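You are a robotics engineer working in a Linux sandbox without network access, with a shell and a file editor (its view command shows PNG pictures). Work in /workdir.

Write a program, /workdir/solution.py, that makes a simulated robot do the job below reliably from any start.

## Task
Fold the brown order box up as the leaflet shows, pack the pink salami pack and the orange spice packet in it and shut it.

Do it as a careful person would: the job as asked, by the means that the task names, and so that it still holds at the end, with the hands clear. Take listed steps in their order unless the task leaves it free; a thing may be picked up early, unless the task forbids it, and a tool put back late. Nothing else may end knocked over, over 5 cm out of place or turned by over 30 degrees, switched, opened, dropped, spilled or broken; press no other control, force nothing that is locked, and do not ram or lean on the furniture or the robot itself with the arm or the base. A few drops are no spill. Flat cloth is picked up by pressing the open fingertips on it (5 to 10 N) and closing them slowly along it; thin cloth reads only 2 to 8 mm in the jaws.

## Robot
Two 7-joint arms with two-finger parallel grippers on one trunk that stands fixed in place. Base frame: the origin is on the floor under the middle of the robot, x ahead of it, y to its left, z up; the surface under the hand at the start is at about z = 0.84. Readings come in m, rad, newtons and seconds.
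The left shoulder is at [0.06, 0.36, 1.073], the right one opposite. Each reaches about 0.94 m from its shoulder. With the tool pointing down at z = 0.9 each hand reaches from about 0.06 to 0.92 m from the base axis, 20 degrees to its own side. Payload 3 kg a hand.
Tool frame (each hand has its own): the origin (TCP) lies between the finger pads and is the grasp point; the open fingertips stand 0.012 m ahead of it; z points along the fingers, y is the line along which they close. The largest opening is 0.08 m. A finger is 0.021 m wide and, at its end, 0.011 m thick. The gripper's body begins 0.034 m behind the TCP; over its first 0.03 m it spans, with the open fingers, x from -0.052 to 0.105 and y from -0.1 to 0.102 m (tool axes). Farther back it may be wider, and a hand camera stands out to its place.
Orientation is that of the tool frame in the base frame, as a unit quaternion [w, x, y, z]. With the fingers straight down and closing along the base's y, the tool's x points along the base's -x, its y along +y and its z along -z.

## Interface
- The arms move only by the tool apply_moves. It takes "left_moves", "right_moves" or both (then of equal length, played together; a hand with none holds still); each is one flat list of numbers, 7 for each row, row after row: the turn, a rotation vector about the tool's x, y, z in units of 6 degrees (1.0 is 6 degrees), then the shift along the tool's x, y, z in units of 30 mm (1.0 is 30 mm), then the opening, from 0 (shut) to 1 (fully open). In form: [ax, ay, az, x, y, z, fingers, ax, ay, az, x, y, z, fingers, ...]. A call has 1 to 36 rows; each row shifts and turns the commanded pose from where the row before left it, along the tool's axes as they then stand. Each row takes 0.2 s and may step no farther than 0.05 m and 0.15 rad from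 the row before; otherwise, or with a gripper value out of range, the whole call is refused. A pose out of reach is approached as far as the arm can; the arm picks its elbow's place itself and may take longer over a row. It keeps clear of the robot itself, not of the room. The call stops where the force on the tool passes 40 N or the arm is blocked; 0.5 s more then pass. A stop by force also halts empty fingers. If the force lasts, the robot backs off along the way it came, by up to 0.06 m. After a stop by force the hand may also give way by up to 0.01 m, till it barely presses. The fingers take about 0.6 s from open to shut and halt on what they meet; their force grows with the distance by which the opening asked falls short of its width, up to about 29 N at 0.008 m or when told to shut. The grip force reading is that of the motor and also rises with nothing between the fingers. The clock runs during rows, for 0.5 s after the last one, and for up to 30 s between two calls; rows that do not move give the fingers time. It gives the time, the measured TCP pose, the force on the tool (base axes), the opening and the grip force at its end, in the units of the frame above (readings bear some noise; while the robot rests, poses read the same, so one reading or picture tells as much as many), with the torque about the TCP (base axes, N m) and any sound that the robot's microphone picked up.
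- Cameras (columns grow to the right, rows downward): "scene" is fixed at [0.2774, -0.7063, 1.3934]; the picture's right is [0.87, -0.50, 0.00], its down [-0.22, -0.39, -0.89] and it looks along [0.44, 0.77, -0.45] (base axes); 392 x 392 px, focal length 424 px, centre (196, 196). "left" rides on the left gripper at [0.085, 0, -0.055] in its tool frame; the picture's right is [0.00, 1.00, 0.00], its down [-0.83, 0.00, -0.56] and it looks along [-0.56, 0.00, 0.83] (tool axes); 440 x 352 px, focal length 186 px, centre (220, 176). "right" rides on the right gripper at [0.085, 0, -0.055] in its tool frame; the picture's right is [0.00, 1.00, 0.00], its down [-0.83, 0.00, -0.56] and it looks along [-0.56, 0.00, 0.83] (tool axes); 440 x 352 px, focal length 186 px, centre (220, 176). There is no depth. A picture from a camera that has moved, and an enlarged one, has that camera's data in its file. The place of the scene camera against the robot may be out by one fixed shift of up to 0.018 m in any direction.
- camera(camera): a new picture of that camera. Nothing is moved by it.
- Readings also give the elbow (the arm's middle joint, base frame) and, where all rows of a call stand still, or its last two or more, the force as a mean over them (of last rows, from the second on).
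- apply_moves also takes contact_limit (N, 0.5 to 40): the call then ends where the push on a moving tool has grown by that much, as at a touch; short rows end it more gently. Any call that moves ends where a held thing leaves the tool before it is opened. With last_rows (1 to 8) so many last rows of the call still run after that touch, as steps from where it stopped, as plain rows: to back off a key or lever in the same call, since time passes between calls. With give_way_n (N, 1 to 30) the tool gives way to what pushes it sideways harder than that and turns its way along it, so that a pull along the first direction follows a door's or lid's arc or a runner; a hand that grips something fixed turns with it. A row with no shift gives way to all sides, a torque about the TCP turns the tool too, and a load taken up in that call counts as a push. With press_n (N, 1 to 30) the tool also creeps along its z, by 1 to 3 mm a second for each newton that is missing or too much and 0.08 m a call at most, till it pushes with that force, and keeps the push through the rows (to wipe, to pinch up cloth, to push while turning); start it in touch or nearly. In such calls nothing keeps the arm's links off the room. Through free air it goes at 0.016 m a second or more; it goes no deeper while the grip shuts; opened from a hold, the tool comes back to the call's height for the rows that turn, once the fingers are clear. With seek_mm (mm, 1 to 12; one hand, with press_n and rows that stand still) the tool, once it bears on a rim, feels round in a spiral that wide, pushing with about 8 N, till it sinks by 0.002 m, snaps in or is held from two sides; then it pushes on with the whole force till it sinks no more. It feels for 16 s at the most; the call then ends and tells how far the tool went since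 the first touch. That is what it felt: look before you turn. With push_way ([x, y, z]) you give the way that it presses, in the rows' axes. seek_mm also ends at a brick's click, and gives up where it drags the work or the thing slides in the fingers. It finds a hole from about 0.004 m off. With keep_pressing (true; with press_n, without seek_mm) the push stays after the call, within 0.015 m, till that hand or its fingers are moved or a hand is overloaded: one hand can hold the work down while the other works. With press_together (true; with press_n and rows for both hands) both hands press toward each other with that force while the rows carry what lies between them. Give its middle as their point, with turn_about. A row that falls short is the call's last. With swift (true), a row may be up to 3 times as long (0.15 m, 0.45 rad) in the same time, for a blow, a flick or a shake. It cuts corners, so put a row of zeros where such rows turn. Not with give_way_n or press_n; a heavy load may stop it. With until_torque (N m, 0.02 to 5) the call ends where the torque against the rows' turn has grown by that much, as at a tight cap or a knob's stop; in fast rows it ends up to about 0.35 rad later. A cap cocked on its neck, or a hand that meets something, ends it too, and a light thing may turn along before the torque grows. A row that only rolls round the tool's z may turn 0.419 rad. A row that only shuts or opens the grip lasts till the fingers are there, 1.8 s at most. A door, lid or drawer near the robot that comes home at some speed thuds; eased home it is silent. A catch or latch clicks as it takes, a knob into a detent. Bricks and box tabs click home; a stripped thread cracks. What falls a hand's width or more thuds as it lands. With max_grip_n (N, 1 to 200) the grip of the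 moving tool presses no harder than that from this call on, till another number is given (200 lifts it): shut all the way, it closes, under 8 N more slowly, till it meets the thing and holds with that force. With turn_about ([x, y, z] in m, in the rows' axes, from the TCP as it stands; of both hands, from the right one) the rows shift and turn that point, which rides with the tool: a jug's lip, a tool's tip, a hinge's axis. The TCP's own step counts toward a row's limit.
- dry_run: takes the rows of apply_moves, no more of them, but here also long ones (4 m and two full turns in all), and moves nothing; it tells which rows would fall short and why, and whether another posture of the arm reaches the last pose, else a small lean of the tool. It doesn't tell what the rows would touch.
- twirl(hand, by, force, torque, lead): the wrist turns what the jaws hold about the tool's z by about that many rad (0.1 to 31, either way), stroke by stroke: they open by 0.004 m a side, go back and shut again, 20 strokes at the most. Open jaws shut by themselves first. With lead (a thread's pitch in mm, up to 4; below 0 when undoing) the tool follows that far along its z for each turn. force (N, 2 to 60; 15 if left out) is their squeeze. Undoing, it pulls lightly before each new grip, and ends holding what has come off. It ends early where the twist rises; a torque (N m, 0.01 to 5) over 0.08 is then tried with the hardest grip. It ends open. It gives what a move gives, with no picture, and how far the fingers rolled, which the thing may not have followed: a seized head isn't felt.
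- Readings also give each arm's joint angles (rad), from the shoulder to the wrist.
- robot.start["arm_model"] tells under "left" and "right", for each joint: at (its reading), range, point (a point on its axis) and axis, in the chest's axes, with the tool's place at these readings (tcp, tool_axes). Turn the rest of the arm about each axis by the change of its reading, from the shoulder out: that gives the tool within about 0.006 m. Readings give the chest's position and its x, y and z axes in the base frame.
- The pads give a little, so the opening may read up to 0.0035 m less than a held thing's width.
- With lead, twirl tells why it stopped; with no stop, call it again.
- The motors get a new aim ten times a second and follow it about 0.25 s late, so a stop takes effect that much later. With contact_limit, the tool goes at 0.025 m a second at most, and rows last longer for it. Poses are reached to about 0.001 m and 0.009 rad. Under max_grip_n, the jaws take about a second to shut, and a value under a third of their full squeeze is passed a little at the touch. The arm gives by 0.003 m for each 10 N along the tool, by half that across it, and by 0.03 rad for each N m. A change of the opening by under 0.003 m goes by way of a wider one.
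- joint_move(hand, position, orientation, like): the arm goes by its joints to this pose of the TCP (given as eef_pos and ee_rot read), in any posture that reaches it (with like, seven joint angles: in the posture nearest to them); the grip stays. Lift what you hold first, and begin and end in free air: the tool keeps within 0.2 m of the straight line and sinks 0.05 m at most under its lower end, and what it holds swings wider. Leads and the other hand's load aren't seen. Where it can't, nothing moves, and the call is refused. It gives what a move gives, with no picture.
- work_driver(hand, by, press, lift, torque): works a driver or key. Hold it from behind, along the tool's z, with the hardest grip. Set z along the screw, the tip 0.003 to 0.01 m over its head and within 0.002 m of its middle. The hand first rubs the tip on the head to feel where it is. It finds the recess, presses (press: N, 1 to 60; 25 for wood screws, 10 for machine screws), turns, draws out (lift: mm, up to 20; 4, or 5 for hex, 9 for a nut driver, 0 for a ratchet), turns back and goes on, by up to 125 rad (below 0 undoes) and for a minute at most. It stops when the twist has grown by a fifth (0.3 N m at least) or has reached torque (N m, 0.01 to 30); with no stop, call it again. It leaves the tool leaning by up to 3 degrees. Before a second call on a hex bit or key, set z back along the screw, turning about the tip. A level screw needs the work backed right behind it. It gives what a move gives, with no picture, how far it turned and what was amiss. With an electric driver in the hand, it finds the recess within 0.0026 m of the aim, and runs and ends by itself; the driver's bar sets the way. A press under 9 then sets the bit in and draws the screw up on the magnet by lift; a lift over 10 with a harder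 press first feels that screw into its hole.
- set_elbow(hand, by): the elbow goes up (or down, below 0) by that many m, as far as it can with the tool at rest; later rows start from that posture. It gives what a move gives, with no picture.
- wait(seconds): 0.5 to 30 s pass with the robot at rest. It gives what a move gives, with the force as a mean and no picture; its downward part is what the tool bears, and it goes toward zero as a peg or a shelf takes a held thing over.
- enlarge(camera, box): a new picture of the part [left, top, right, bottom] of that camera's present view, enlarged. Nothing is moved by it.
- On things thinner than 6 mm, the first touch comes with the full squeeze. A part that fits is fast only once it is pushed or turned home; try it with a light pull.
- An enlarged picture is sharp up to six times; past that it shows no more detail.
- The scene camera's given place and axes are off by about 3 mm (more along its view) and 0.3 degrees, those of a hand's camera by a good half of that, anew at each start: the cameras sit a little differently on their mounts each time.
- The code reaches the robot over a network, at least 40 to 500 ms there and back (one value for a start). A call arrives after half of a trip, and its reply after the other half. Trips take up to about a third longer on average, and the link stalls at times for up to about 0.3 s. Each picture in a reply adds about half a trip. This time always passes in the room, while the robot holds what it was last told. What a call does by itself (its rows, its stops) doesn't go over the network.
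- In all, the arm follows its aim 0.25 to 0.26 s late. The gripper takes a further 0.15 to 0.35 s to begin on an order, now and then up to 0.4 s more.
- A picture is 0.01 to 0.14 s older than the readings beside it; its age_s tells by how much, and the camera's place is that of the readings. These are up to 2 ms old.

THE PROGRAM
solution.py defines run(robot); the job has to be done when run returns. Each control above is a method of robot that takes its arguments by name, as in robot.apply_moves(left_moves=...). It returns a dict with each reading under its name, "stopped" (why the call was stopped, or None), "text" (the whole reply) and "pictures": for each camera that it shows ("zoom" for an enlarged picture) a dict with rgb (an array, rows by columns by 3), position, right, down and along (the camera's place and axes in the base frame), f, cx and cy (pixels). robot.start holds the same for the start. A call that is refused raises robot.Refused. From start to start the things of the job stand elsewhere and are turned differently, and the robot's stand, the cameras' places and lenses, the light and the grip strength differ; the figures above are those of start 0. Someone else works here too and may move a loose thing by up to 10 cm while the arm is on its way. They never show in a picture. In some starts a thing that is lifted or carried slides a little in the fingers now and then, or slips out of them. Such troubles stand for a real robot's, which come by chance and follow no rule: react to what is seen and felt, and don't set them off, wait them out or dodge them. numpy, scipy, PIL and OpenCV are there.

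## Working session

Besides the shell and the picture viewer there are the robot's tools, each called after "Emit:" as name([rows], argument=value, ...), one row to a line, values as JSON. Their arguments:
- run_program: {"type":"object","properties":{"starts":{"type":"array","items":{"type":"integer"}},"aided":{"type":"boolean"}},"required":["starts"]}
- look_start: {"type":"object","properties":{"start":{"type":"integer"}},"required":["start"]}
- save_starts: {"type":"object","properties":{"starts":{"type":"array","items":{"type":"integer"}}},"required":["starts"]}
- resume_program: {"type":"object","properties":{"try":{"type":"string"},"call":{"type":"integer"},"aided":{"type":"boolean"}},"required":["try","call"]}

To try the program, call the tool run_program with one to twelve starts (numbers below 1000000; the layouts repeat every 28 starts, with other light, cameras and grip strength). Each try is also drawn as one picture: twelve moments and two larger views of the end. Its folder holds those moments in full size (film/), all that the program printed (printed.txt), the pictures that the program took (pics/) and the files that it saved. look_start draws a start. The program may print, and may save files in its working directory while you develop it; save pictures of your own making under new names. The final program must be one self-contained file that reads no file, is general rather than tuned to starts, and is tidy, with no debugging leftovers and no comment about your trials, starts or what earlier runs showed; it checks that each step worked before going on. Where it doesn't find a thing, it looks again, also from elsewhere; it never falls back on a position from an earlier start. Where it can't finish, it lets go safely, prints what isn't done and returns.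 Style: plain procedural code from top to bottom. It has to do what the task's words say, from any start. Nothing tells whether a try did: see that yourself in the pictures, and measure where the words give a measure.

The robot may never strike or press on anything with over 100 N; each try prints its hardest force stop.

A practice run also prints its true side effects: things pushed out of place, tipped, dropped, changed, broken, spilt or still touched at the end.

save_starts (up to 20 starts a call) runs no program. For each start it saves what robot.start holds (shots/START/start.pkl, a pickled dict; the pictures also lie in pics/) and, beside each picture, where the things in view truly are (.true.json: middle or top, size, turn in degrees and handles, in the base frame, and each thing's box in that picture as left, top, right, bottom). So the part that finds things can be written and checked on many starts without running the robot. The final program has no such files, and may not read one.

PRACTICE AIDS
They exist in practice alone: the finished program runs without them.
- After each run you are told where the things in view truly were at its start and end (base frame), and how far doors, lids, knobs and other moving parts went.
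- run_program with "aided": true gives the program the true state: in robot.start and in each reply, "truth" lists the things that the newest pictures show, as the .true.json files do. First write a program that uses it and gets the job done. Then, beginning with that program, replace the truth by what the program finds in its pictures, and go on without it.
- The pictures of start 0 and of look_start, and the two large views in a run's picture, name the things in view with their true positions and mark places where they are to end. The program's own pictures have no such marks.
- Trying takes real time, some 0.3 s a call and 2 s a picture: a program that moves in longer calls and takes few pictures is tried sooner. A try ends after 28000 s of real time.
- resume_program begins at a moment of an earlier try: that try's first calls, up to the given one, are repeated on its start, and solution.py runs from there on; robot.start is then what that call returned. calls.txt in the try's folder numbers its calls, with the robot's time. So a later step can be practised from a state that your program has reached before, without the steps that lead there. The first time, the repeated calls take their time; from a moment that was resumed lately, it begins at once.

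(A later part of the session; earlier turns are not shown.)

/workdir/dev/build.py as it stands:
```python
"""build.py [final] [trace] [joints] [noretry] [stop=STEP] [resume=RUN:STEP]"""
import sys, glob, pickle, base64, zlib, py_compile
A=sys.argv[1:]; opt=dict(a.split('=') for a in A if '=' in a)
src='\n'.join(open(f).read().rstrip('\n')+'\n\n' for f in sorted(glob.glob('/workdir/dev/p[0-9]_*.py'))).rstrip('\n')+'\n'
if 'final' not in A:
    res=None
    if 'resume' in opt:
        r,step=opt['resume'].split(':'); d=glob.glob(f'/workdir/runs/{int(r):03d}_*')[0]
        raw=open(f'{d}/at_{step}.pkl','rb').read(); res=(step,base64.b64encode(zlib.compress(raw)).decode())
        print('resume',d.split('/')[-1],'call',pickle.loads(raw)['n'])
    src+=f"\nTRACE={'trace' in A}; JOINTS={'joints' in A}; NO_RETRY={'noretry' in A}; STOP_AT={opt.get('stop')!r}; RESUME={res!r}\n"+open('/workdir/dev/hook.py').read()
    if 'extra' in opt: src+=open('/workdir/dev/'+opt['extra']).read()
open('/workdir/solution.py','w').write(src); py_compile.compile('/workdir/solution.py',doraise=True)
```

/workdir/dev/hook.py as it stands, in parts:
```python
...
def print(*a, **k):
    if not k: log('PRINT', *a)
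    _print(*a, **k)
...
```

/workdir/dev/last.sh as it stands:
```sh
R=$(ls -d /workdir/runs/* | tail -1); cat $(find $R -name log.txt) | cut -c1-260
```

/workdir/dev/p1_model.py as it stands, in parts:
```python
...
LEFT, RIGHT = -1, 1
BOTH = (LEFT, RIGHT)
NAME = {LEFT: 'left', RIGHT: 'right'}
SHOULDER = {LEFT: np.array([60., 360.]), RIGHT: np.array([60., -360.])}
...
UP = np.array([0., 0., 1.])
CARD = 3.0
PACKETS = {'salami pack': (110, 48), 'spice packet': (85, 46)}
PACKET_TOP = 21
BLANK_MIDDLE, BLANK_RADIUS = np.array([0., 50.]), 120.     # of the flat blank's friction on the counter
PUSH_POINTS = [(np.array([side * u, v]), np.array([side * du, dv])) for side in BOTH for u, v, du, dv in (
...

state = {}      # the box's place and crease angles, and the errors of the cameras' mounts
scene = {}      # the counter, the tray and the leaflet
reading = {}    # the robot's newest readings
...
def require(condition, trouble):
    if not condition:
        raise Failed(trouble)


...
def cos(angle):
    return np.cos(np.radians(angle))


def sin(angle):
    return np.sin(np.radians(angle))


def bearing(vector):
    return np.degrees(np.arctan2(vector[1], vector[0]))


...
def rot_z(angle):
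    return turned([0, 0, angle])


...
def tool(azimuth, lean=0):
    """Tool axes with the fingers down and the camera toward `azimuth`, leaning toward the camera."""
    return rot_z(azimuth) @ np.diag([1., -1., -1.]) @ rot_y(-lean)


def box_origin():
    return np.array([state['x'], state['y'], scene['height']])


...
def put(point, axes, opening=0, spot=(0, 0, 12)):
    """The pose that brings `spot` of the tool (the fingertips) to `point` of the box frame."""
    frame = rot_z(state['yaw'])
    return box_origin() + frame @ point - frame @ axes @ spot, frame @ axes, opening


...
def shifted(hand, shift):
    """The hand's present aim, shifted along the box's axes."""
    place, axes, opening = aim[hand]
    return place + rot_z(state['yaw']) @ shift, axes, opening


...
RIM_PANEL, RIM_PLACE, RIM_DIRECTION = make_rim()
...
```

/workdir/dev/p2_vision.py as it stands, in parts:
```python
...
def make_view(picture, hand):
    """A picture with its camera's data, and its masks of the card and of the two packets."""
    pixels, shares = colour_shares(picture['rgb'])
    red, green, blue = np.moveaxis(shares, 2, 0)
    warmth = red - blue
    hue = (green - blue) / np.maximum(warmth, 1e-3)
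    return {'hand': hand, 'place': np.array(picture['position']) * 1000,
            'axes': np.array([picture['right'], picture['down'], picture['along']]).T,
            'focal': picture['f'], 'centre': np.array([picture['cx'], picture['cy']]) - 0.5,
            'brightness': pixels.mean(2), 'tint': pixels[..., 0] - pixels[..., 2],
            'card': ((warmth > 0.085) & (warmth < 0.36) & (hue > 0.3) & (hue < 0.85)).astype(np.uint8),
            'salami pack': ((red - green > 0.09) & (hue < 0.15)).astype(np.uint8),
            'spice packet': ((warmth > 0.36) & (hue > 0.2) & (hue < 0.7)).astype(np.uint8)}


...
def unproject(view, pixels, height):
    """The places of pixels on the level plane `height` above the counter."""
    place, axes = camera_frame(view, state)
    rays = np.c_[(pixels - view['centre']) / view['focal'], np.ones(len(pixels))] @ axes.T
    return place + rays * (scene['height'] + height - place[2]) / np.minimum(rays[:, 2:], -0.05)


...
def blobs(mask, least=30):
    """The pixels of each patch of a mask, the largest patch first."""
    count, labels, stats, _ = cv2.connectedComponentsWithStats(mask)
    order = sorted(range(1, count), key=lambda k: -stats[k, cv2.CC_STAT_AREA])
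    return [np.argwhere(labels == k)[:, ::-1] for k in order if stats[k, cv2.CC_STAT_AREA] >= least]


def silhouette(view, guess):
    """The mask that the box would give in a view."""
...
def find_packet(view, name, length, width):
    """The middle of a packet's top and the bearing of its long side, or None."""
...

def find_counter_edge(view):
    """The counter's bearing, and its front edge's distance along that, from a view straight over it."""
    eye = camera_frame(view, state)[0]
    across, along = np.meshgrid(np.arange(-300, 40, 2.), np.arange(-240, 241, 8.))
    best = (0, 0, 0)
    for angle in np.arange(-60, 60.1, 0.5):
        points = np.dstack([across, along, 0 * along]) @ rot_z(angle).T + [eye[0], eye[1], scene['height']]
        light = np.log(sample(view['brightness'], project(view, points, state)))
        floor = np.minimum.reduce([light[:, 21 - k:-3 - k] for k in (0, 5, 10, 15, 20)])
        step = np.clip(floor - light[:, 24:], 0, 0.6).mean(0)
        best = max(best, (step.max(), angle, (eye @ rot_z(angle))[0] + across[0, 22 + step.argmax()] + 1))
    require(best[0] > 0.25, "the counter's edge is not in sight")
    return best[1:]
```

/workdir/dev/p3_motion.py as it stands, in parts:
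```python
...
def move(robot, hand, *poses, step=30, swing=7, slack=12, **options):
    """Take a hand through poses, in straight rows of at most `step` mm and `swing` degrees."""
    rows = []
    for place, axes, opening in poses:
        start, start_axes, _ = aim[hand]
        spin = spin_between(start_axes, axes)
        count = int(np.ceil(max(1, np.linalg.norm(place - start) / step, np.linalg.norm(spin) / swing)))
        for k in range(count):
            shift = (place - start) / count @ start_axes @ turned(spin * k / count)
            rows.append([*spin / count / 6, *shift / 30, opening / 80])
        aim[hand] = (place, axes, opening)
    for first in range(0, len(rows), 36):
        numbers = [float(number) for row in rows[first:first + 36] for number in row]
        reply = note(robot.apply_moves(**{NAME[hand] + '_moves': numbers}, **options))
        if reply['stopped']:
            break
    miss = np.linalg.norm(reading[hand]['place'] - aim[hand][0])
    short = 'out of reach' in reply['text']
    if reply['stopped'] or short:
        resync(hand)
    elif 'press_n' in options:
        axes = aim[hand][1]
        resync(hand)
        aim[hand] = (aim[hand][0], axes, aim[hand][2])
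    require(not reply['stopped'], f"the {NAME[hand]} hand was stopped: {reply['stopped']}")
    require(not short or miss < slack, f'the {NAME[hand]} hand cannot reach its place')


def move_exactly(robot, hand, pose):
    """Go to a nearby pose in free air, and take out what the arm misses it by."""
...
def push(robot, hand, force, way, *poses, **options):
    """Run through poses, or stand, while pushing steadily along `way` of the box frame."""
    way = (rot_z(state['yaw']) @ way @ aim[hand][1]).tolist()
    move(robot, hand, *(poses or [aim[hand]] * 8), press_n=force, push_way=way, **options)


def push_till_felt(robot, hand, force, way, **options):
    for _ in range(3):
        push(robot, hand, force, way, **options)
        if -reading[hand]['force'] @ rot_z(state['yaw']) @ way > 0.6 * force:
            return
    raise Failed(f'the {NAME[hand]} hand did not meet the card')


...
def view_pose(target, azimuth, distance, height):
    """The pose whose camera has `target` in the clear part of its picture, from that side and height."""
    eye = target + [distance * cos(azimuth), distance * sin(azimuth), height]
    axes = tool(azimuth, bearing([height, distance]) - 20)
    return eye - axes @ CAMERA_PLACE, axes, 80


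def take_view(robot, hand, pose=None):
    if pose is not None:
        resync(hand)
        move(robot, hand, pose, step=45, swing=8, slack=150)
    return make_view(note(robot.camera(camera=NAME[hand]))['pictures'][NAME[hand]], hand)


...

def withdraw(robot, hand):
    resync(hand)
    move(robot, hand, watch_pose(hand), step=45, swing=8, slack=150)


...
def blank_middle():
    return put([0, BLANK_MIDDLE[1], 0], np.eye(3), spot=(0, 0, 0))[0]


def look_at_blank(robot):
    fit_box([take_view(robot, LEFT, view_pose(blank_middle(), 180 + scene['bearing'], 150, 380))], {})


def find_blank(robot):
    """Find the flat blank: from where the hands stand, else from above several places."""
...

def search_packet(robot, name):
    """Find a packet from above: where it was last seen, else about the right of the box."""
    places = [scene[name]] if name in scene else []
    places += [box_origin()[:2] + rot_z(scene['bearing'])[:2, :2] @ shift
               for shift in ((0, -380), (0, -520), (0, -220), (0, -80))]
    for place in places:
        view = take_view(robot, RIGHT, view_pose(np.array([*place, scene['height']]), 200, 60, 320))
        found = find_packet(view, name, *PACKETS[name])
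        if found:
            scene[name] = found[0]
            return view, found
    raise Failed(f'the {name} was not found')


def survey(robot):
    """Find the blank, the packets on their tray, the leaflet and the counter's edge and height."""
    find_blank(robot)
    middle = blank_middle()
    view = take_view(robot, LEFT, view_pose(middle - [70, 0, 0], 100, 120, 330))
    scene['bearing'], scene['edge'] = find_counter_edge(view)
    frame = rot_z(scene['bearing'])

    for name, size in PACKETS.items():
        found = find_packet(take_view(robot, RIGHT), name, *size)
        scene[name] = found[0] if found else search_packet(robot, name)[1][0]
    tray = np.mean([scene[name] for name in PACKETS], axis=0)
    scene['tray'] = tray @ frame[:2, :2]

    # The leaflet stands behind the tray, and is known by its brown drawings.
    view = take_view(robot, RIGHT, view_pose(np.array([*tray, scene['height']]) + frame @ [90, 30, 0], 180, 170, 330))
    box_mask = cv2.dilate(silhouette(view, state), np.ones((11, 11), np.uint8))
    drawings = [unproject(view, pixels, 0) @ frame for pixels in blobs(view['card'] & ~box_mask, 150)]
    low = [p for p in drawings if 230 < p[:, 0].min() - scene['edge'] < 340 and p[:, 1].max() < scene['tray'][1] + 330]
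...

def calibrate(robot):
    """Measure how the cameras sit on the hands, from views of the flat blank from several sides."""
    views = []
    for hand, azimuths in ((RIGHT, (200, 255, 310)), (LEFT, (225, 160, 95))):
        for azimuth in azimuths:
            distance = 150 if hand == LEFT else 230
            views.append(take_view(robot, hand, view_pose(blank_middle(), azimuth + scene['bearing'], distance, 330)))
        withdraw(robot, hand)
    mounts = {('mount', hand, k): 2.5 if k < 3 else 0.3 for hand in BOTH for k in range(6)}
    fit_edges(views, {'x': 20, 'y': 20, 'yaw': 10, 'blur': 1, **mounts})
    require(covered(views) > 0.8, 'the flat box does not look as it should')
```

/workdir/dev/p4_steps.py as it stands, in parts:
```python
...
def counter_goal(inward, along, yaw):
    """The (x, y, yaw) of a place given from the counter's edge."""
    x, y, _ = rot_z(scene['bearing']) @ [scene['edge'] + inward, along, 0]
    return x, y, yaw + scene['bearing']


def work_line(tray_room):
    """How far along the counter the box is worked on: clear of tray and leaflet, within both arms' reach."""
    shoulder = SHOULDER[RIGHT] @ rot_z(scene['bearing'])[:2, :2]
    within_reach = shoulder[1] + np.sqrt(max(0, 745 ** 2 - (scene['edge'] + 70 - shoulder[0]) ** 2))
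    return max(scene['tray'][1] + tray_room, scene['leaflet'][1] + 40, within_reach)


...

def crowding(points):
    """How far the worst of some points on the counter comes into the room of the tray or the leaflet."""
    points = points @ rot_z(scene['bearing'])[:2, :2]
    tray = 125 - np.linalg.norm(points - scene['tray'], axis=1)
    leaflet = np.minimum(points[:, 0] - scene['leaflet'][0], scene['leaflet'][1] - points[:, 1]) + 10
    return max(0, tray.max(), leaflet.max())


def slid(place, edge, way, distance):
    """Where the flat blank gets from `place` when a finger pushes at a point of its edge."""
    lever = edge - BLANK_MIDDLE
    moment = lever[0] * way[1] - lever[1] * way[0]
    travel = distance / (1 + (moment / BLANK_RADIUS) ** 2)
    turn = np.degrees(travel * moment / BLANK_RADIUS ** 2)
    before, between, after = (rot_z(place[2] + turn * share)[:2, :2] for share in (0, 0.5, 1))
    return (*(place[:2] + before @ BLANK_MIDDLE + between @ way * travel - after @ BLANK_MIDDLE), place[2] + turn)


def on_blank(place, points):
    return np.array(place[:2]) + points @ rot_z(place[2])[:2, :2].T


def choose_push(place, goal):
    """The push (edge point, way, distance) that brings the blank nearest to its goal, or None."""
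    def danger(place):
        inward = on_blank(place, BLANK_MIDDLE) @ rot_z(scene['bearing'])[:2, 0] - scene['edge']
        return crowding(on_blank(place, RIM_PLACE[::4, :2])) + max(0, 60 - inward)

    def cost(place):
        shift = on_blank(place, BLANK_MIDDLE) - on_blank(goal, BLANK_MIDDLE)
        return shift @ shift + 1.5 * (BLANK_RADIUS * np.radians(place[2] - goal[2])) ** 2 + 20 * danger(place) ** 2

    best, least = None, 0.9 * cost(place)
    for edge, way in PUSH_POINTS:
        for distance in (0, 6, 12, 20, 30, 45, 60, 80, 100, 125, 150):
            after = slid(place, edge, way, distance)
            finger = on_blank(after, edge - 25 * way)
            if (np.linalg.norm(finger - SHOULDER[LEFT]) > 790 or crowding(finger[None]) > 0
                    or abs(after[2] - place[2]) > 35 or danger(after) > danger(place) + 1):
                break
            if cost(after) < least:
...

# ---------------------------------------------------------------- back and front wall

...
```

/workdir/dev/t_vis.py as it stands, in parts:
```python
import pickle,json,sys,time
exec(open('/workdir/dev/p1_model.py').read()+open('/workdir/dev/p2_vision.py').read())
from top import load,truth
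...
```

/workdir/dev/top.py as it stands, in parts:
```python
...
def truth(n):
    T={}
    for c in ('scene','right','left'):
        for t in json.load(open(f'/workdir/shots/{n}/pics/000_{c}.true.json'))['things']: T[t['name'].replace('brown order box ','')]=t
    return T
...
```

```bash
cd /workdir; python3 - <<'E'
import re
p='dev/p2_vision.py'; s=open(p).read()
i=s.index('def find_counter_edge'); s=s[:i].rstrip('\n')+'\n'
s=s.replace("""            'brightness': pixels.mean(2), 'tint'""","""            'tint'""")
open(p,'w').write(s)
p='dev/p3_motion.py'; s=open(p).read()
s=s.replace('''def push_till_felt(robot, hand, force, way, **options):
    for _ in range(3):
        push(robot, hand, force, way, **options)''','''def push_till_felt(robot, hand, force, way, tries=3, **options):
    for _ in range(tries):
        push(robot, hand, force, way, **options)''')
i=s.index('def survey'); j=s.index('def calibrate')
s=s[:i]+'''def feel_counter_top(robot):
    axes = rot_z(-state['yaw']) @ tool(180)
    move(robot, LEFT, put([-30, 0, 60], axes), put([-30, 0, 15], axes), step=45)
    push_till_felt(robot, LEFT, 6, -UP)
    scene['height'] = reading[LEFT]['place'][2] - 12 - CARD
    move(robot, LEFT, shifted(LEFT, [0, 0, 100]))


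def feel_counter_edge(robot, hand, target):
    """Where the counter's edge crosses the line from the robot to a place on the counter."""
    way = np.array([*target, 0]) / np.linalg.norm(target)
    axes = tool(bearing(-way))
    start = way * max(440, np.linalg.norm(target) - 260) + (scene['height'] + 12) * UP
    move(robot, hand, (start + 110 * UP, axes, 0), (start + 15 * UP, axes, 0), step=45)
    move(robot, hand, (start - 10 * UP, axes, 0), contact_limit=12)
    push_till_felt(robot, hand, 5, way @ rot_z(state['yaw']), tries=10)
    touch = reading[hand]['place'] + 10 * way
    move(robot, hand, (touch - 30 * way, axes, 0), (touch - 30 * way + 200 * UP, axes, 80), step=45)
    return touch[:2]


def find_leaflet(robot, tray):
    """The near left corner of the leaflet, which stands behind the tray and is known by its brown drawings."""
    frame = rot_z(scene['bearing'])
    view = take_view(robot, RIGHT, view_pose(np.array([*tray, scene['height']]) + frame @ [90, 30, 0], 180, 170, 330))
    box_mask = cv2.dilate(silhouette(view, state), np.ones((11, 11), np.uint8))
    drawings = [unproject(view, pixels, 0) @ frame for pixels in blobs(view['card'] & ~box_mask, 150)]
    low = [p for p in drawings if 230 < p[:, 0].min() - scene['edge'] < 340 and p[:, 1].max() < scene['tray'][1] + 330]
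    if not low:
        return np.array([scene['edge'] + 240, scene['tray'][1] + 300])
    leftmost = max(low, key=lambda p: p[:, 1].max())
    return np.array([leftmost[:, 0].min() - 35, leftmost[:, 1].max() + 25])


def survey(robot):
    """Find the blank, the packets on their tray, the counter's top and edge, and the leaflet."""
    find_blank(robot)
    for name, size in PACKETS.items():
        found = find_packet(take_view(robot, RIGHT), name, *size)
        scene[name] = found[0] if found else search_packet(robot, name)[0]
    tray = np.mean([scene[name] for name in PACKETS], axis=0)
    look_at_blank(robot)
    feel_counter_top(robot)
    left = feel_counter_edge(robot, LEFT, 0.8 * box_origin()[:2] + 0.2 * tray)
    right = feel_counter_edge(robot, RIGHT, tray)
    scene['bearing'] = bearing(left - right) - 90
    frame = rot_z(scene['bearing'])[:2, :2]
    scene['edge'], scene['tray'] = left @ frame[:, 0], tray @ frame
    scene['leaflet'] = find_leaflet(robot, tray)


'''+s[j:]
s=s.replace("            return view, found\n","            return found\n")
open(p,'w').write(s)
p='dev/p5_lid.py'; s=open(p).read()
s=s.replace("search_packet(robot, name)[1]","search_packet(robot, name)")
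open(p,'w').write(s)
E
python3 dev/build.py trace noretry
```

```text
(no output)
```

Emit:
run_program(starts=[14], aided=true)

```text
start 14: the program ran to its end; ended at 104 s after 124 calls; force stops 0; side effects: none; picture: runs/056_start14/film.png
truly, at the start (base frame, m): brown order box middle [0.607, 0.181, 0.841], turned -86.0 degrees; pink salami pack middle [0.621, -0.201, 0.853], turned -22.0 degrees; brown order box inside top [0.611, 0.181, 0.843], turned -86.0 degrees; orange spice packet middle [0.662, -0.13, 0.852], turned -31.0 degrees; small steel tray middle [0.639, -0.165, 0.846], turned -26.0 degrees; brown order box right inner wall middle [0.619, -0.004, 0.841], turned to -0.0 degrees (shut 90.0, open 0.0); brown order box right wall top middle [0.617, 0.028, 0.841], turned to -0.0 degrees (shut 90.0, open 0.0); brown order box right front ear middle [0.539, 0.071, 0.841], turned to -0.0 degrees (shut 90.0, open 0.0); brown order box left front ear middle [0.525, 0.281, 0.841], turned to -0.0 degrees (shut 90.0, open 0.0); brown order box right outer wall middle [0.615, 0.062, 0.841], turned to -0.0 degrees (shut 90.0, open 0.0); brown order box left outer wall middle [0.599, 0.3, 0.841], turned to -0.0 degrees (shut 90.0, open 0.0); brown order box front wall middle [0.531, 0.176, 0.841], turned to 0.0 degrees (shut 90.0, open 0.0); brown order box left wall top middle [0.597, 0.334, 0.841], turned to -0.0 degrees (shut 90.0, open 0.0); brown order box left inner wall middle [0.595, 0.366, 0.841], turned to -0.0 degrees (shut 90.0, open 0.0); brown order box right back ear middle [0.689, 0.081, 0.841], turned to 0.0 degrees (shut 90.0, open 0.0); brown order box left back ear middle [0.676, 0.291, 0.841], turned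 to 0.0 degrees (shut 90.0, open 0.0)
truly, at the end (base frame, m): brown order box middle [0.576, 0.152, 0.842], turned -46.0 degrees; pink salami pack middle [0.621, -0.201, 0.853], turned -22.0 degrees; brown order box inside top [0.579, 0.155, 0.843], turned -46.0 degrees; orange spice packet middle [0.662, -0.13, 0.852], turned -31.0 degrees; brown order box right inner wall middle [0.705, 0.019, 0.842], turned to 0.0 degrees (shut 90.0, open 0.0); brown order box right wall top middle [0.682, 0.042, 0.842], turned to 0.0 degrees (shut 90.0, open 0.0); brown order box right outer wall middle [0.659, 0.066, 0.842], turned to -0.0 degrees (shut 90.0, open 0.0); brown order box right front ear middle [0.595, 0.024, 0.842], turned to 0.0 degrees (shut 90.0, open 0.0); brown order box right back ear middle [0.703, 0.129, 0.842], turned to 0.0 degrees (shut 90.0, open 0.0); brown order box front wall middle [0.521, 0.098, 0.842], turned to -0.0 degrees (shut 90.0, open 0.0); brown order box right lid wing middle [0.754, 0.187, 0.842], turned to -0.0 degrees (shut 90.0, open 0.0); small steel tray middle [0.639, -0.165, 0.846], turned -26.0 degrees; brown order box back wall middle [0.631, 0.206, 0.842], turned to 0.0 degrees (shut 90.0, open 0.0); brown order box lid middle [0.685, 0.258, 0.842], turned to -0.0 degrees (shut 90.0, open 0.0); order box leaflet middle [0.897, -0.164, 0.973], turned -95.0 degrees; brown order box left front ear middle [0.448, 0.175, 0.842], turned to 0.0 degrees (shut 90.0, open 0.0)
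truly, parts that move: brown order box right inner wall turns from 90 (shut) to 0 (open) degrees: -0 at the start, -0 to -0 on the way, 0 at the end; brown order box right wall top turns from 90 (shut) to 0 (open) degrees: -0 at the start, -0 to -0 on the way, 0 at the end; brown order box right front ear turns from 90 (shut) to 0 (open) degrees: -0 at the start, -0 to -0 on the way, 0 at the end; brown order box left front ear turns from 90 (shut) to 0 (open) degrees: -0 at the start, -0 to -0 on the way, 0 at the end; brown order box right outer wall turns from 90 (shut) to 0 (open) degrees: -0 at the start, -0 to -0 on the way, -0 at the end; brown order box left outer wall turns from 90 (shut) to 0 (open) degrees: -0 at the start, -0 to -0 on the way, -0 at the end; brown order box front wall turns from 90 (shut) to 0 (open) degrees: 0 at the start, 0 to 0 on the way, -0 at the end; brown order box left wall top turns from 90 (shut) to 0 (open) degrees: -0 at the start, -0 to -0 on the way, -0 at the end
lay_blank_ready: the left hand cannot reach its place
```

```bash
cd /workdir; sh dev/last.sh
```

```text
== survey call 0 t=0 real 0s
 4 take_view:482 L -2,-12,315.6 F1,1,-1 w79.9  |  | box -0,0,0
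 FIT1 l 607,181,-86.4  cov0.97 mis0.17 0.2s || err 0.2,0.3,-0.4 
 8 feel_counter_top:542 L -28,0,15.1 F1,-0,0 w0.2  |  | box 0,-0,0
 10 feel_counter_top:543 L -28,-1,2.9 F-0,-1,3 w0.2  |  | box 0,-0,0
 12 feel_counter_top:543 L -28,-0,2.9 F-1,-2,6 w0.2  |  | box 0,-0,0
 14 feel_counter_top:545 L -28,-0,100.0 F0,-0,-0 w0.2  |  | box 0,-0,0
 16 feel_counter_edge:553 L 91,-182,14.1 F-1,1,-0 w0.2  |  | box 0,-0,0
 18 feel_counter_edge:554 L 91,-183,-11.3 F0,0,0 w0.2  |  | box 0,-0,0
 20 feel_counter_edge:555 L 89,-169,-11.0 F0,0,0 w0.2  |  | box 0,-0,0
 22 feel_counter_edge:555 L 88,-157,-11.0 F0,-0,-0 w0.2  |  | box 0,-0,0
 24 feel_counter_edge:555 L 86,-144,-10.7 F0,-0,0 w0.2  |  | box 0,-0,0
 26 feel_counter_edge:555 L 84,-131,-11.0 F-0,0,-0 w0.2  |  | box 0,-0,0
 28 feel_counter_edge:555 L 83,-118,-11.4 F0,-0,0 w0.2  |  | box 0,1,0
 30 feel_counter_edge:555 L 83,-117,-11.0 F-0,-5,2 w0.2  |  | box 0,1,0
 32 feel_counter_edge:557 L 85,-135,189.8 F-1,-1,-0 w79.9  |  | box 0,1,0
 34 feel_counter_edge:553 R 281,-200,15.0 F0,-0,1 w0.3  |  | box 0,1,0
 36 feel_counter_edge:554 R 282,-200,-11.1 F-0,0,0 w0.3  |  | box 0,1,0
 38 feel_counter_edge:555 R 286,-188,-10.8 F0,0,-0 w0.3  |  | box 0,1,0
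 40 feel_counter_edge:555 R 289,-176,-10.8 F0,0,-0 w0.3  |  | box 0,1,0
 42 feel_counter_edge:555 R 293,-165,-11.1 F0,-0,0 w0.3  |  | box 0,1,0
 44 feel_counter_edge:555 R 297,-153,-10.6 F-0,-0,-0 w0.3  |  | box 0,1,0
 46 feel_counter_edge:555 R 301,-140,-11.0 F-0,0,-0 w0.3  |  | box 0,1,0
 48 feel_counter_edge:555 R 304,-132,-10.4 F-1,-2,0 w0.3  |  | box 0,1,0
 50 feel_counter_edge:555 R 304,-132,-10.4 F-0,-5,1 w0.3  |  | box 0,1,0
 52 feel_counter_edge:557 R 300,-150,188.8 F4,-1,-2 w80.1  |  | box 0,1,0
 54 take_view:482 R 318,21,275.1 F-0,0,1 w80.1  |  | box 0,1,0
  scene {'height': 839.9, 'bearing': -0.2, 'salami pack': [616.0, -201.5], 'spice packet': [654.7, -131.0], 'edge': 505.4, 'tray': [635.8, -164.3], 'leaflet': [791.5, 83.0]} mount [0.0, 0.0, 0.0, 0.0, 0.0, 0.0, 0.0, 0.0, 0.0, 0.0, 0.0, 0.0] blur 0.00
== lay_blank_ready call 56 t=54.8 real 100s
 57 take_view:482 L -4,-13,315.2 F0,-0,-0 w79.9  |  | box 0,1,0
 FIT2 l 608,182,-86.2  cov0.96 mis0.18 0.2s || err -0.0,0.7,-0.2 
 61 push_blank:675 L -158,65,38.7 F0,-0,0 w0.0  |  | box 1,0,0
 63 push_blank:676 L -159,64,4.3 F-1,0,0 w0.0  |  | box 1,0,0
 65 push_blank:677 L -159,64,0.0 F-1,1,2 w0.0  |  | box 1,0,0
 67 push_blank:677 L -159,65,0.1 F1,-0,0 w0.0  |  | box 1,0,0
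 69 push_blank:677 L -161,65,1.1 F-1,-0,-0 w0.0  |  | box 1,0,0
 71 push_blank:678 L -158,4,40.4 F-0,1,-0 w0.0  |  | box 14,-23,12
 73 take_view:482 L -20,-10,314.9 F-0,-0,1 w80.0  |  | box -1,-3,-2
 FIT3 l 586,167,-74.1  cov0.96 mis0.17 0.3s || err -0.3,0.5,-0.1 
 77 push_blank:675 L 64,-131,41.0 F-0,-0,0 w0.1  |  | box 1,0,0
 79 push_blank:676 L 65,-130,6.8 F-0,0,1 w0.1  |  | box 1,0,0
 81 push_blank:677 L 65,-130,1.5 F-0,0,-0 w0.1  |  | box 1,0,0
 83 push_blank:677 L 65,-130,1.2 F-0,0,-0 w0.1  |  | box 1,0,0
 85 push_blank:678 L 82,-96,39.4 F-0,0,-0 w0.1  |  | box 2,24,5
 87 take_view:482 L -24,-8,314.8 F1,-0,-0 w79.8  |  | box -2,1,-1
 FIT4 l 609,172,-68.9  cov0.96 mis0.18 0.2s || err -0.6,1.0,0.1 
 91 push_blank:675 L -160,68,41.4 F0,-0,-0 w0.0  |  | box 1,0,-0
 93 push_blank:676 L -160,68,6.7 F-1,0,-0 w0.0  |  | box 1,0,-0
 95 push_blank:677 L -160,68,1.8 F0,0,-0 w0.0  |  | box 1,0,-0
 97 push_blank:677 L -160,67,0.4 F0,-1,0 w0.0  |  | box 1,0,-0
 99 push_blank:677 L -160,68,0.7 F-0,-0,0 w0.0  |  | box 1,0,-0
 101 push_blank:678 L -152,-13,39.9 F0,0,-0 w0.0  |  | box 18,-32,17
 103 take_view:482 L -41,0,314.5 F-0,0,-1 w79.7  |  | box -4,-5,-1
 FIT5 l 586,143,-52.4  cov0.96 mis0.18 0.2s || err 0.1,0.2,-0.4 
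 107 push_blank:675 L 154,159,40.8 F1,-0,1 w0.0  |  | box 0,-0,0
 109 push_blank:676 L 154,160,7.9 F-0,-1,-2 w0.0  |  | box 0,-0,0
 111 push_blank:677 L 154,160,2.3 F-1,0,-1 w0.0  |  | box 0,-0,0
 113 push_blank:677 L 154,160,1.7 F-1,-1,1 w0.0  |  | box 0,-0,0
 115 push_blank:677 L 152,160,0.3 F-0,0,0 w0.0  |  | box 0,-0,0
 117 push_blank:678 L 119,176,39.5 F0,1,0 w0.0  |  | box -13,-3,6
 119 take_view:482 L -46,7,315.4 F-0,-0,0 w79.9  |  | box -3,-2,-1
 FIT6 l 576,152,-46.0  cov0.96 mis0.18 0.3s || err 0.1,0.8,0.0 
 123 push_blank:675 L 174,-18,105.5 F1,-0,-1 w0.1  |  | box 1,-1,-0 !! ['left hand out of reach, approached as far as the arm can: row 7 (row 7: the arm would meet the other arm; short by 0.004 m and 0.0 rad)']
PRINT lay_blank_ready: the left hand cannot reach its place
== end call 124 t=103.8 real 198s
```

```bash
cd /workdir; python3 - <<'E'
p='dev/p3_motion.py'; s=open(p).read()
s=s.replace('''    require(not reply['stopped'], f"the {NAME[hand]} hand was stopped: {reply['stopped']}")
    require(not short or miss < slack, f'the {NAME[hand]} hand cannot reach its place')
''','''    if reply['stopped'] and 'contact_limit' in options:
        return True
    require(not reply['stopped'], f"the {NAME[hand]} hand was stopped: {reply['stopped']}")
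    require(not short or miss < slack, f'the {NAME[hand]} hand cannot reach its place')
    return False
''')
s=s.replace('''    """Take a hand through poses, in straight rows of at most `step` mm and `swing` degrees."""''','''    """Take a hand through poses, in straight rows of at most `step` mm and `swing` degrees.

    With a contact limit among the options, it tells whether the hand touched something.
    """''')
s=s.replace('''def push_till_felt(robot, hand, force, way, tries=3, **options):
    for _ in range(tries):''','''def push_till_felt(robot, hand, force, way, **options):
    for _ in range(4):''')
s=s.replace('''    move(robot, hand, (start - 10 * UP, axes, 0), contact_limit=12)
    push_till_felt(robot, hand, 5, way @ rot_z(state['yaw']), tries=10)
    touch = reading[hand]['place'] + 10 * way
    move(robot, hand, (touch - 30 * way, axes, 0), (touch - 30 * way + 200 * UP, axes, 80), step=45)
''','''    require(not move(robot, hand, (start - 10 * UP, axes, 0), contact_limit=8), 'the counter is too near')
    require(move(robot, hand, (start - 10 * UP + 220 * way, axes, 0), contact_limit=8), 'the counter is too far')
    push_till_felt(robot, hand, 5, way @ rot_z(state['yaw']))
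    touch = reading[hand]['place'] + 8 * way
    move(robot, hand, (touch - 30 * way, axes, 0), (touch - 30 * way + 200 * UP, axes, 0), step=45)
''')
s=s.replace('''    scene['leaflet'] = find_leaflet(robot, tray)
''','''    scene['leaflet'] = find_leaflet(robot, tray)
    park(robot, RIGHT)
''')
s=s.replace('''def withdraw(robot, hand):''','''def park(robot, hand):
    """Take a hand out of the other one's way, to before its own shoulder."""
    move(robot, hand, (np.array([*SHOULDER[hand] + [420, 0], scene['height'] + 280]), tool(180), 80), step=45)


def withdraw(robot, hand):''')
open(p,'w').write(s)
E
cat > dev/t_plan.py <<'E'
import sys,time,glob
exec(''.join(open(f).read()+'\n' for f in sorted(glob.glob('/workdir/dev/p[1-4]_*.py'))))
from top import truth
EDGE={14:503,6:585,7:585,17:585,23:620,15:560}
TRAY={4:(640,-300),11:(640,-140),26:(640,-450)}
rng=np.random.default_rng(0); tot=0
for n in (map(int,sys.argv[1:]) if sys.argv[1:] else range(28)):
    T=truth(n); b=T['brown order box']; scene.update(height=840,bearing=45 if n==1 else 0,edge=EDGE.get(n,530))
    F=rot_z(scene['bearing'])[:2,:2]
    scene['tray']=(np.array(T['small steel tray']['centre'][:2])*1000 if 'small steel tray' in T else np.array(TRAY[n]))@F
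    lf=np.array(T['order box leaflet']['centre'][:2])*1000@F if 'order box leaflet' in T else np.array([scene['edge']+350,scene['tray'][1]+30])
    scene['leaflet']=lf+[-100,220]
    place=(b['centre'][0]*1000,b['centre'][1]*1000,b['yaw']); goal=counter_goal(62, work_line(320), -52); t0=time.time(); out=[]
    for k in range(16):
        off, askew = np.hypot(place[0] - goal[0], place[1] - goal[1]), abs(place[2] - goal[2])
        if off<18 and askew<6: break
        c=choose_push(place,goal)
        if not c: break
        out.append(c[2]); place=tuple(np.array(slid(place,*c))+rng.normal(size=3)*[.04,.04,.02]*c[2])
    tot+=k
    print(n,np.round(goal),'pushes',out,'off %.0f %.0f'%(off,askew),'%.1fs'%((time.time()-t0)/max(k,1)))
print(tot)
E
cd dev; python3 t_plan.py
```

```text
0 [592. 245. -52.] pushes [] off 97 13 0.1s
1 [352. 485.  -7.] pushes [150, 45, 45, 45, 20] off 9 2 0.2s
2 [592. 155. -52.] pushes [100, 12] off 9 2 0.1s
3 [592. 233. -52.] pushes [150, 80, 80, 60, 60, 60, 30] off 9 3 0.1s
4 [592. 153. -52.] pushes [150, 80, 60, 60, 30] off 15 5 0.1s
5 [592. 153. -52.] pushes [60] off 108 25 0.1s
6 [647. 196. -52.] pushes [150, 45, 12, 6] off 16 3 0.1s
7 [647. 247. -52.] pushes [45, 12, 6, 6] off 28 6 0.1s
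8 [592. 243. -52.] pushes [150, 80, 80] off 77 26 0.1s
9 [592. 180. -52.] pushes [100, 60, 60, 30] off 5 2 0.1s
10 [592. 153. -52.] pushes [12] off 140 20 0.1s
11 [592. 180. -52.] pushes [30, 60, 100, 45] off 14 1 0.1s
12 [592. 164. -52.] pushes [150, 45, 30, 30] off 9 0 0.1s
13 [592. 153. -52.] pushes [150, 80, 100, 60, 60, 30] off 1 1 0.1s
14 [565. 180. -52.] pushes [150, 45, 45] off 2 2 0.1s
15 [622. 156. -52.] pushes [125, 80, 45] off 4 0 0.1s
16 [592. 153. -52.] pushes [60] off 67 11 0.2s
17 [647. 178. -52.] pushes [125, 20, 12] off 11 4 0.1s
18 [592. 156. -52.] pushes [125, 80, 30] off 8 0 0.1s
19 [592. 173. -52.] pushes [45] off 2 4 0.1s
20 [592. 153. -52.] pushes [150, 30] off 16 1 0.1s
21 [592. 261. -52.] pushes [150] off 126 17 0.2s
22 [592. 300. -52.] pushes [100, 45, 60, 30, 20, 20] off 5 1 0.1s
23 [682.  66. -52.] pushes [150, 60, 45] off 3 4 0.1s
24 [592. 207. -52.] pushes [80, 60, 20, 20] off 2 5 0.1s
25 [592. 153. -52.] pushes [150, 125, 45] off 67 24 0.1s
26 [592. 153. -52.] pushes [125, 60] off 5 3 0.2s
27 [592. 160. -52.] pushes [125, 12] off 16 1 0.1s
87
```

```bash
cd /workdir; python3 - <<'E'
p='dev/p1_model.py'; s=open(p).read()
i=s.index('BLANK_MIDDLE, BLANK_RADIUS'); j=s.index('state = {}')
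s=s[:i]+'''
# For pushing the flat blank, places in the plane are complex numbers.
BLANK_MIDDLE, BLANK_RADIUS = 50j, 120.      # of the blank's friction on the counter
PUSH_EDGES, PUSH_WAYS = np.array([(side * u + v * 1j, side * du + dv * 1j) for side in BOTH for u, v, du, dv in (
    (40, 251, 0, -1), (72, 215, -1, 0), (128, 160, -1, 0), (108, 179, -0.33, -0.94), (127.5, -72, -1, 0),
    (65, -107.5, 0, 1), (216, -24, -1, 0), (216, 24, -1, 0), (198, 42, 0, -1), (198, -42, 0, 1),
    (160, 44, 0, -1), (160, -44, 0, 1))]).T
PUSH_LENGTHS = np.array([0, 6, 12, 20, 30, 45, 60, 80, 100, 125, 150])

'''+s[j:]
s=s.replace('''def bearing(vector):''','''def unit(angle):
    return np.exp(1j * np.radians(angle))


def bearing(vector):''')
open(p,'w').write(s)
p='dev/p3_motion.py'; s=open(p).read()
s=s.replace("put([0, BLANK_MIDDLE[1], 0]","put([0, BLANK_MIDDLE.imag, 0]")
open(p,'w').write(s)
p='dev/p4_steps.py'; s=open(p).read()
i=s.index('def crowding'); j=s.index('# ---------------------------------------------------------------- back and front')
s=s[:i]+'''def crowding(points):
    """How far points on the counter come into the room of the tray or of the leaflet."""
    points = points * unit(-scene['bearing'])
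    tray = 125 - np.abs(points - complex(*scene['tray']))
    leaflet = np.minimum(points.real - scene['leaflet'][0], scene['leaflet'][1] - points.imag) + 10
    return np.maximum(0, np.maximum(tray, leaflet))


def danger(place, yaw):
    """How far the flat blank crowds other things, or is too near to falling off the counter."""
    outline = place[..., None] + RIM_PLACE[::12] @ [1, 1j, 0] * unit(yaw)[..., None]
    inward = ((place + BLANK_MIDDLE * unit(yaw)) * unit(-scene['bearing'])).real - scene['edge']
    return crowding(outline).max(-1) + np.maximum(0, 60 - inward)


def slid(place, yaw, edge, way, length):
    """The blank's place and yaw after a finger has pushed at a point of its edge."""
    moment = (np.conj(edge - BLANK_MIDDLE) * way).imag
    travel = length / (1 + (moment / BLANK_RADIUS) ** 2)
    turn = np.degrees(travel * moment / BLANK_RADIUS ** 2)
    return place + BLANK_MIDDLE * (unit(yaw) - unit(yaw + turn)) + way * travel * unit(yaw + turn / 2), yaw + turn


def misplacement(place, yaw, goal):
    shift = place + BLANK_MIDDLE * unit(yaw) - complex(*goal[:2]) - BLANK_MIDDLE * unit(goal[2])
    return np.hypot(np.abs(shift), 2.5 * (yaw - goal[2]))


def choose_push(place, yaw, goal):
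    """The first push (edge point, way, length) of the best row of pushes toward the goal, or None."""
    best, least = None, misplacement(place, yaw, goal) - 4
    places, yaws, firsts = np.array([place]), np.array([yaw]), None
    for depth in range(6):
        after, turned_to = slid(places[:, None, None], yaws[:, None, None], PUSH_EDGES[:, None], PUSH_WAYS[:, None], PUSH_LENGTHS)
        finger = after + (PUSH_EDGES - 22 * PUSH_WAYS)[:, None] * unit(turned_to)
        dangers = danger(after, turned_to)
        allowed = ((np.abs(finger - complex(*SHOULDER[LEFT])) < 790) & (crowding(finger) == 0)
                   & (np.abs(turned_to - turned_to[..., :1]) < 35) & (dangers < dangers[..., :1] + 1))
        pushes = np.argwhere(np.logical_and.accumulate(allowed, axis=2) & (PUSH_LENGTHS > 0))
        if not len(pushes):
            break
        places, yaws = after[tuple(pushes.T)], turned_to[tuple(pushes.T)]
        firsts = firsts[pushes[:, 0]] if depth else pushes[:, 1:]
        costs = misplacement(places, yaws, goal) + 2 * dangers[tuple(pushes.T)] + 9 * depth
        order = np.argsort(costs)
        if costs[order[0]] < least:
            (point, length), least = firsts[order[0]], costs[order[0]]
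            best = PUSH_EDGES[point], PUSH_WAYS[point], PUSH_LENGTHS[length]
        cells = np.round(np.c_[places.real / 25, places.imag / 25, yaws / 8])[order]
        kept = order[np.sort(np.unique(cells, axis=0, return_index=True)[1])[:120]]
        places, yaws, firsts = places[kept], yaws[kept], firsts[kept]
    return best


def push_blank(robot, edge, way, length):
    place, yaw = complex(state['x'], state['y']), state['yaw']

    def finger(travel, gap, height):
        now, turned_to = slid(place, yaw, edge, way, travel)
        normal = way * unit(turned_to)
        point = now + edge * unit(turned_to) - normal * (gap + 9 * abs(normal.real) + 11 * abs(normal.imag))
        return np.array([point.real, point.imag, scene['height'] + height + 12]), tool(180), 0

    move(robot, LEFT, finger(0, 11, 40), finger(0, 11, 6), step=45)
    move_exactly(robot, LEFT, finger(0, 11, 1))
    move(robot, LEFT, *[finger(travel, 0, 1) for travel in np.linspace(0, length, length // 12 + 2)],
         finger(length, 0, 1), finger(length, 6, 1), finger(length, 8, 40))
    place, yaw = slid(place, yaw, edge, way, length)
    state.update(x=place.real, y=place.imag, yaw=yaw)


def lay_blank_ready(robot):
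    """Push the blank by its edges to where both hands reach what they need of it."""
    goal = counter_goal(62, work_line(320), -52)
    for _ in range(16):
        look_at_blank(robot)
        state['yaw'] = (state['yaw'] - goal[2] + 180) % 360 - 180 + goal[2]
        place = complex(state['x'], state['y'])
        off = misplacement(place, state['yaw'], goal)
        chosen = off > 20 and choose_push(place, state['yaw'], goal)
        if not chosen:
            break
        push_blank(robot, *chosen)
    require(off < 45, 'the flat box could not be laid ready')


'''+s[j:]
open(p,'w').write(s)
p='dev/t_plan.py'; s=open(p).read()
i=s.index("    place=(b[")
s=s[:i]+'''    place=complex(*b['centre'][:2])*1000; yaw=b['yaw']; goal=counter_goal(62, work_line(320), -52); t0=time.time(); out=[]
    for k in range(16):
        off=misplacement(place,yaw,goal)
        c=off>20 and choose_push(place,yaw,goal)
        if not c: break
        out.append(int(c[2])); place,yaw=slid(place,yaw,*c); e=rng.normal(size=3)*[.04,.04,.02]*c[2]; place+=e[0]+1j*e[1]; yaw+=e[2]
    tot+=k
    print(n,np.round(goal),'pushes',out,'off %.0f'%(off),'%.1fs'%((time.time()-t0)/max(k,1)))
print(tot)
'''
open(p,'w').write(s)
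E
cd dev; python3 t_plan.py
```

```text
0 [592. 245. -52.] pushes [30, 80, 150] off 4 1.1s
1 [352. 485.  -7.] pushes [100, 150] off 9 0.9s
2 [592. 155. -52.] pushes [100, 20] off 9 0.9s
3 [592. 233. -52.] pushes [45, 80, 80, 125] off 6 1.0s
4 [592. 153. -52.] pushes [125, 150, 150] off 19 1.0s
5 [592. 153. -52.] pushes [60, 80, 125, 80] off 18 1.0s
6 [647. 196. -52.] pushes [150, 60, 30] off 6 0.9s
7 [647. 247. -52.] pushes [30, 125] off 17 1.0s
8 [592. 243. -52.] pushes [30, 150, 150, 100, 80, 60] off 7 1.0s
9 [592. 180. -52.] pushes [150, 150, 60] off 7 1.1s
10 [592. 153. -52.] pushes [80, 150, 100, 20, 45] off 5 1.0s
11 [592. 180. -52.] pushes [45, 80, 100] off 11 0.9s
12 [592. 164. -52.] pushes [60, 150] off 12 1.0s
13 [592. 153. -52.] pushes [100, 100, 150, 60] off 17 1.0s
14 [565. 180. -52.] pushes [30, 100, 80] off 11 1.0s
15 [622. 156. -52.] pushes [45, 125] off 12 0.9s
16 [592. 153. -52.] pushes [100, 150, 60, 30] off 6 1.0s
17 [647. 178. -52.] pushes [45, 80] off 10 0.9s
18 [592. 156. -52.] pushes [125, 60, 60] off 6 1.0s
19 [592. 173. -52.] pushes [45] off 17 0.9s
20 [592. 153. -52.] pushes [150] off 16 1.1s
21 [592. 261. -52.] pushes [125, 60, 125] off 17 0.9s
22 [592. 300. -52.] pushes [60, 100] off 7 1.0s
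23 [682.  66. -52.] pushes [150, 100] off 19 0.9s
24 [592. 207. -52.] pushes [30, 150, 60] off 12 1.0s
25 [592. 153. -52.] pushes [150, 125, 80, 100, 45] off 5 1.0s
26 [592. 153. -52.] pushes [80, 125] off 10 1.0s
27 [592. 160. -52.] pushes [100, 60, 45] off 4 0.9s
82
```

```bash
cd /workdir; python3 - <<'E'
p='dev/p4_steps.py'; s=open(p).read()
s=s.replace('''def crowding(points):
    """How far points on the counter come into the room of the tray or of the leaflet."""
    points = points * unit(-scene['bearing'])
    tray = 125 - np.abs(points - complex(*scene['tray']))
    leaflet = np.minimum(points.real - scene['leaflet'][0], scene['leaflet'][1] - points.imag) + 10
''','''def crowding(points, ahead=0, beside=0):
    """How far points on the counter come into the room of the tray or, with some margins, of the leaflet."""
    points = points * unit(-scene['bearing'])
    tray = 125 - np.abs(points - complex(*scene['tray']))
    leaflet = np.minimum(points.real + ahead - scene['leaflet'][0], scene['leaflet'][1] + beside - points.imag) + 10
''')
s=s.replace("(crowding(finger) == 0)","(crowding(finger, 20, 100) == 0)")
s=s.replace('''        point = now + edge * unit(turned_to) - normal * (gap + 9 * abs(normal.real) + 11 * abs(normal.imag))
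        return np.array([point.real, point.imag, scene['height'] + height + 12]), tool(180), 0
''','''        slant = turned_to + np.angle(way, deg=True) - scene['bearing']
        point = now + edge * unit(turned_to) - normal * (gap + 9 * abs(cos(slant)) + 11 * abs(sin(slant)))
        return np.array([point.real, point.imag, scene['height'] + height + 12]), tool(180 + scene['bearing']), 0
''')
open(p,'w').write(s)
E
cd dev; python3 t_plan.py | awk '{printf "%s | ", $0} NR%2==0{print ""}' | sed 's/pushes//g;s/\[[0-9. ]*-[0-9.]*\]//g'; cd ..; python3 dev/build.py trace noretry
```

```text
0   [125, 150, 60] off 8 1.1s | 1   [100, 150] off 9 1.1s | 
2   [100, 20] off 9 1.1s | 3   [100, 100, 125, 125] off 14 1.1s | 
4   [125, 150, 150] off 19 1.1s | 5   [80, 150, 30, 150] off 13 0.8s | 
6   [150, 60, 30] off 6 0.8s | 7   [30, 125] off 17 0.9s | 
8   [30, 150, 80, 125, 125, 60] off 5 0.9s | 9   [150, 150, 60] off 7 0.9s | 
10   [100, 80, 150, 30] off 9 0.9s | 11   [45, 60, 150, 100] off 11 0.9s | 
12   [60, 150] off 12 1.0s | 13   [100, 100, 150, 60] off 17 0.9s | 
14   [60, 100, 125, 30] off 4 1.0s | 15   [45, 12, 125] off 10 0.9s | 
16   [100, 150, 60] off 3 1.0s | 17   [45, 80] off 11 0.8s | 
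18   [125, 150, 30, 30] off 5 0.9s | 19   [45] off 19 0.9s | 
20   [150, 80, 80] off 15 0.9s | 21   [80, 100, 125, 30, 150] off 12 0.8s | 
22   [100, 45, 125, 30] off 8 0.9s | 23   [150, 125, 12, 80] off 11 0.9s | 
24   [60, 150, 80] off 11 1.0s | 25   [60, 125, 150, 30, 60] off 11 1.0s | 
26   [80, 125] off 11 1.2s | 27   [125, 45, 45] off 6 0.9s | 
92 | 
```

Emit:
run_program(starts=[14], aided=true)

```text
start 14: the program ran to its end; ended at 315 s after 319 calls; force stops 0; side effects: order front is still touched; order right inner is still touched; picture: runs/057_start14/film.png
truly, at the start (base frame, m): brown order box middle [0.607, 0.181, 0.841], turned -86.0 degrees; pink salami pack middle [0.621, -0.201, 0.853], turned -22.0 degrees; brown order box inside top [0.611, 0.181, 0.843], turned -86.0 degrees; orange spice packet middle [0.662, -0.13, 0.852], turned -31.0 degrees; small steel tray middle [0.639, -0.165, 0.846], turned -26.0 degrees; brown order box right inner wall middle [0.619, -0.004, 0.841], turned to -0.0 degrees (shut 90.0, open 0.0); brown order box right wall top middle [0.617, 0.028, 0.841], turned to -0.0 degrees (shut 90.0, open 0.0); brown order box right front ear middle [0.539, 0.071, 0.841], turned to -0.0 degrees (shut 90.0, open 0.0); brown order box left front ear middle [0.525, 0.281, 0.841], turned to -0.0 degrees (shut 90.0, open 0.0); brown order box right outer wall middle [0.615, 0.062, 0.841], turned to -0.0 degrees (shut 90.0, open 0.0); brown order box left outer wall middle [0.599, 0.3, 0.841], turned to -0.0 degrees (shut 90.0, open 0.0); brown order box front wall middle [0.531, 0.176, 0.841], turned to 0.0 degrees (shut 90.0, open 0.0); brown order box left wall top middle [0.597, 0.334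, 0.841], turned to -0.0 degrees (shut 90.0, open 0.0); brown order box left inner wall middle [0.595, 0.366, 0.841], turned to -0.0 degrees (shut 90.0, open 0.0); brown order box right back ear middle [0.689, 0.081, 0.841], turned to 0.0 degrees (shut 90.0, open 0.0); brown order box left back ear middle [0.676, 0.291, 0.841], turned to 0.0 degrees (shut 90.0, open 0.0)
truly, at the end (base frame, m): brown order box middle [0.584, 0.183, 0.841], turned -89.0 degrees; pink salami pack middle [0.621, -0.201, 0.853], turned -22.0 degrees; brown order box inside top [0.588, 0.183, 0.843], turned -89.0 degrees; orange spice packet middle [0.662, -0.13, 0.852], turned -31.0 degrees; brown order box right inner wall middle [0.586, 0.102, 0.934], turned to 10.9 degrees (shut 90.0, open 0.0); brown order box left front ear middle [0.53, 0.286, 0.87], turned to -10.1 degrees (shut 90.0, open 0.0); brown order box front wall middle [0.536, 0.182, 0.872], turned to 87.6 degrees (shut 90.0, open 0.0); brown order box right wall top middle [0.586, 0.087, 0.905], turned to 26.6 degrees (shut 90.0, open 0.0); brown order box left outer wall middle [0.581, 0.302, 0.842], turned to 0.1 degrees (shut 90.0, open 0.0); brown order box right front ear middle [0.558, 0.097, 0.871], turned to 88.3 degrees (shut 90.0, open 0.0); brown order box right outer wall middle [0.586, 0.09, 0.872], turned to 81.5 degrees (shut 90.0, open 0.0); brown order box right back ear middle [0.635, 0.097, 0.877], turned to 83.5 degrees (shut 90.0, open 0.0); brown order box left wall top middle [0.58, 0.336, 0.842], turned to 1.2 degrees (shut 90.0, open 0.0); brown order box left back ear middle [0.646, 0.289, 0.864], turned to -1.1 degrees (shut 90.0, open 0.0); brown order box back wall middle [0.649, 0.184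, 0.866], turned to 51.7 degrees (shut 90.0, open 0.0); brown order box right lid wing middle [0.694, 0.086, 0.927], turned to 0.1 degrees (shut 90.0, open 0.0)
truly, parts that move: brown order box right inner wall turns from 90 (shut) to 0 (open) degrees: -0 at the start, -0 to 16.6 on the way, 10.9 at the end; brown order box right wall top turns from 90 (shut) to 0 (open) degrees: -0 at the start, -0.1 to 33.9 on the way, 26.6 at the end; brown order box right front ear turns from 90 (shut) to 0 (open) degrees: -0 at the start, -22.4 to 161.7 on the way, 88.3 at the end; brown order box left front ear turns from 90 (shut) to 0 (open) degrees: -0 at the start, -22.4 to -0 on the way, -10.1 at the end; brown order box right outer wall turns from 90 (shut) to 0 (open) degrees: -0 at the start, -0.1 to 81.5 on the way, 81.5 at the end; brown order box left outer wall turns from 90 (shut) to 0 (open) degrees: -0 at the start, -1.4 to 0.2 on the way, 0.1 at the end; brown order box front wall turns from 90 (shut) to 0 (open) degrees: 0 at the start, 0 to 147.9 on the way, 87.6 at the end; brown order box left wall top turns from 90 (shut) to 0 (open) degrees: -0 at the start, -0 to 1.5 on the way, 1.2 at the end
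build_right_side: the right hand cannot reach its place
```

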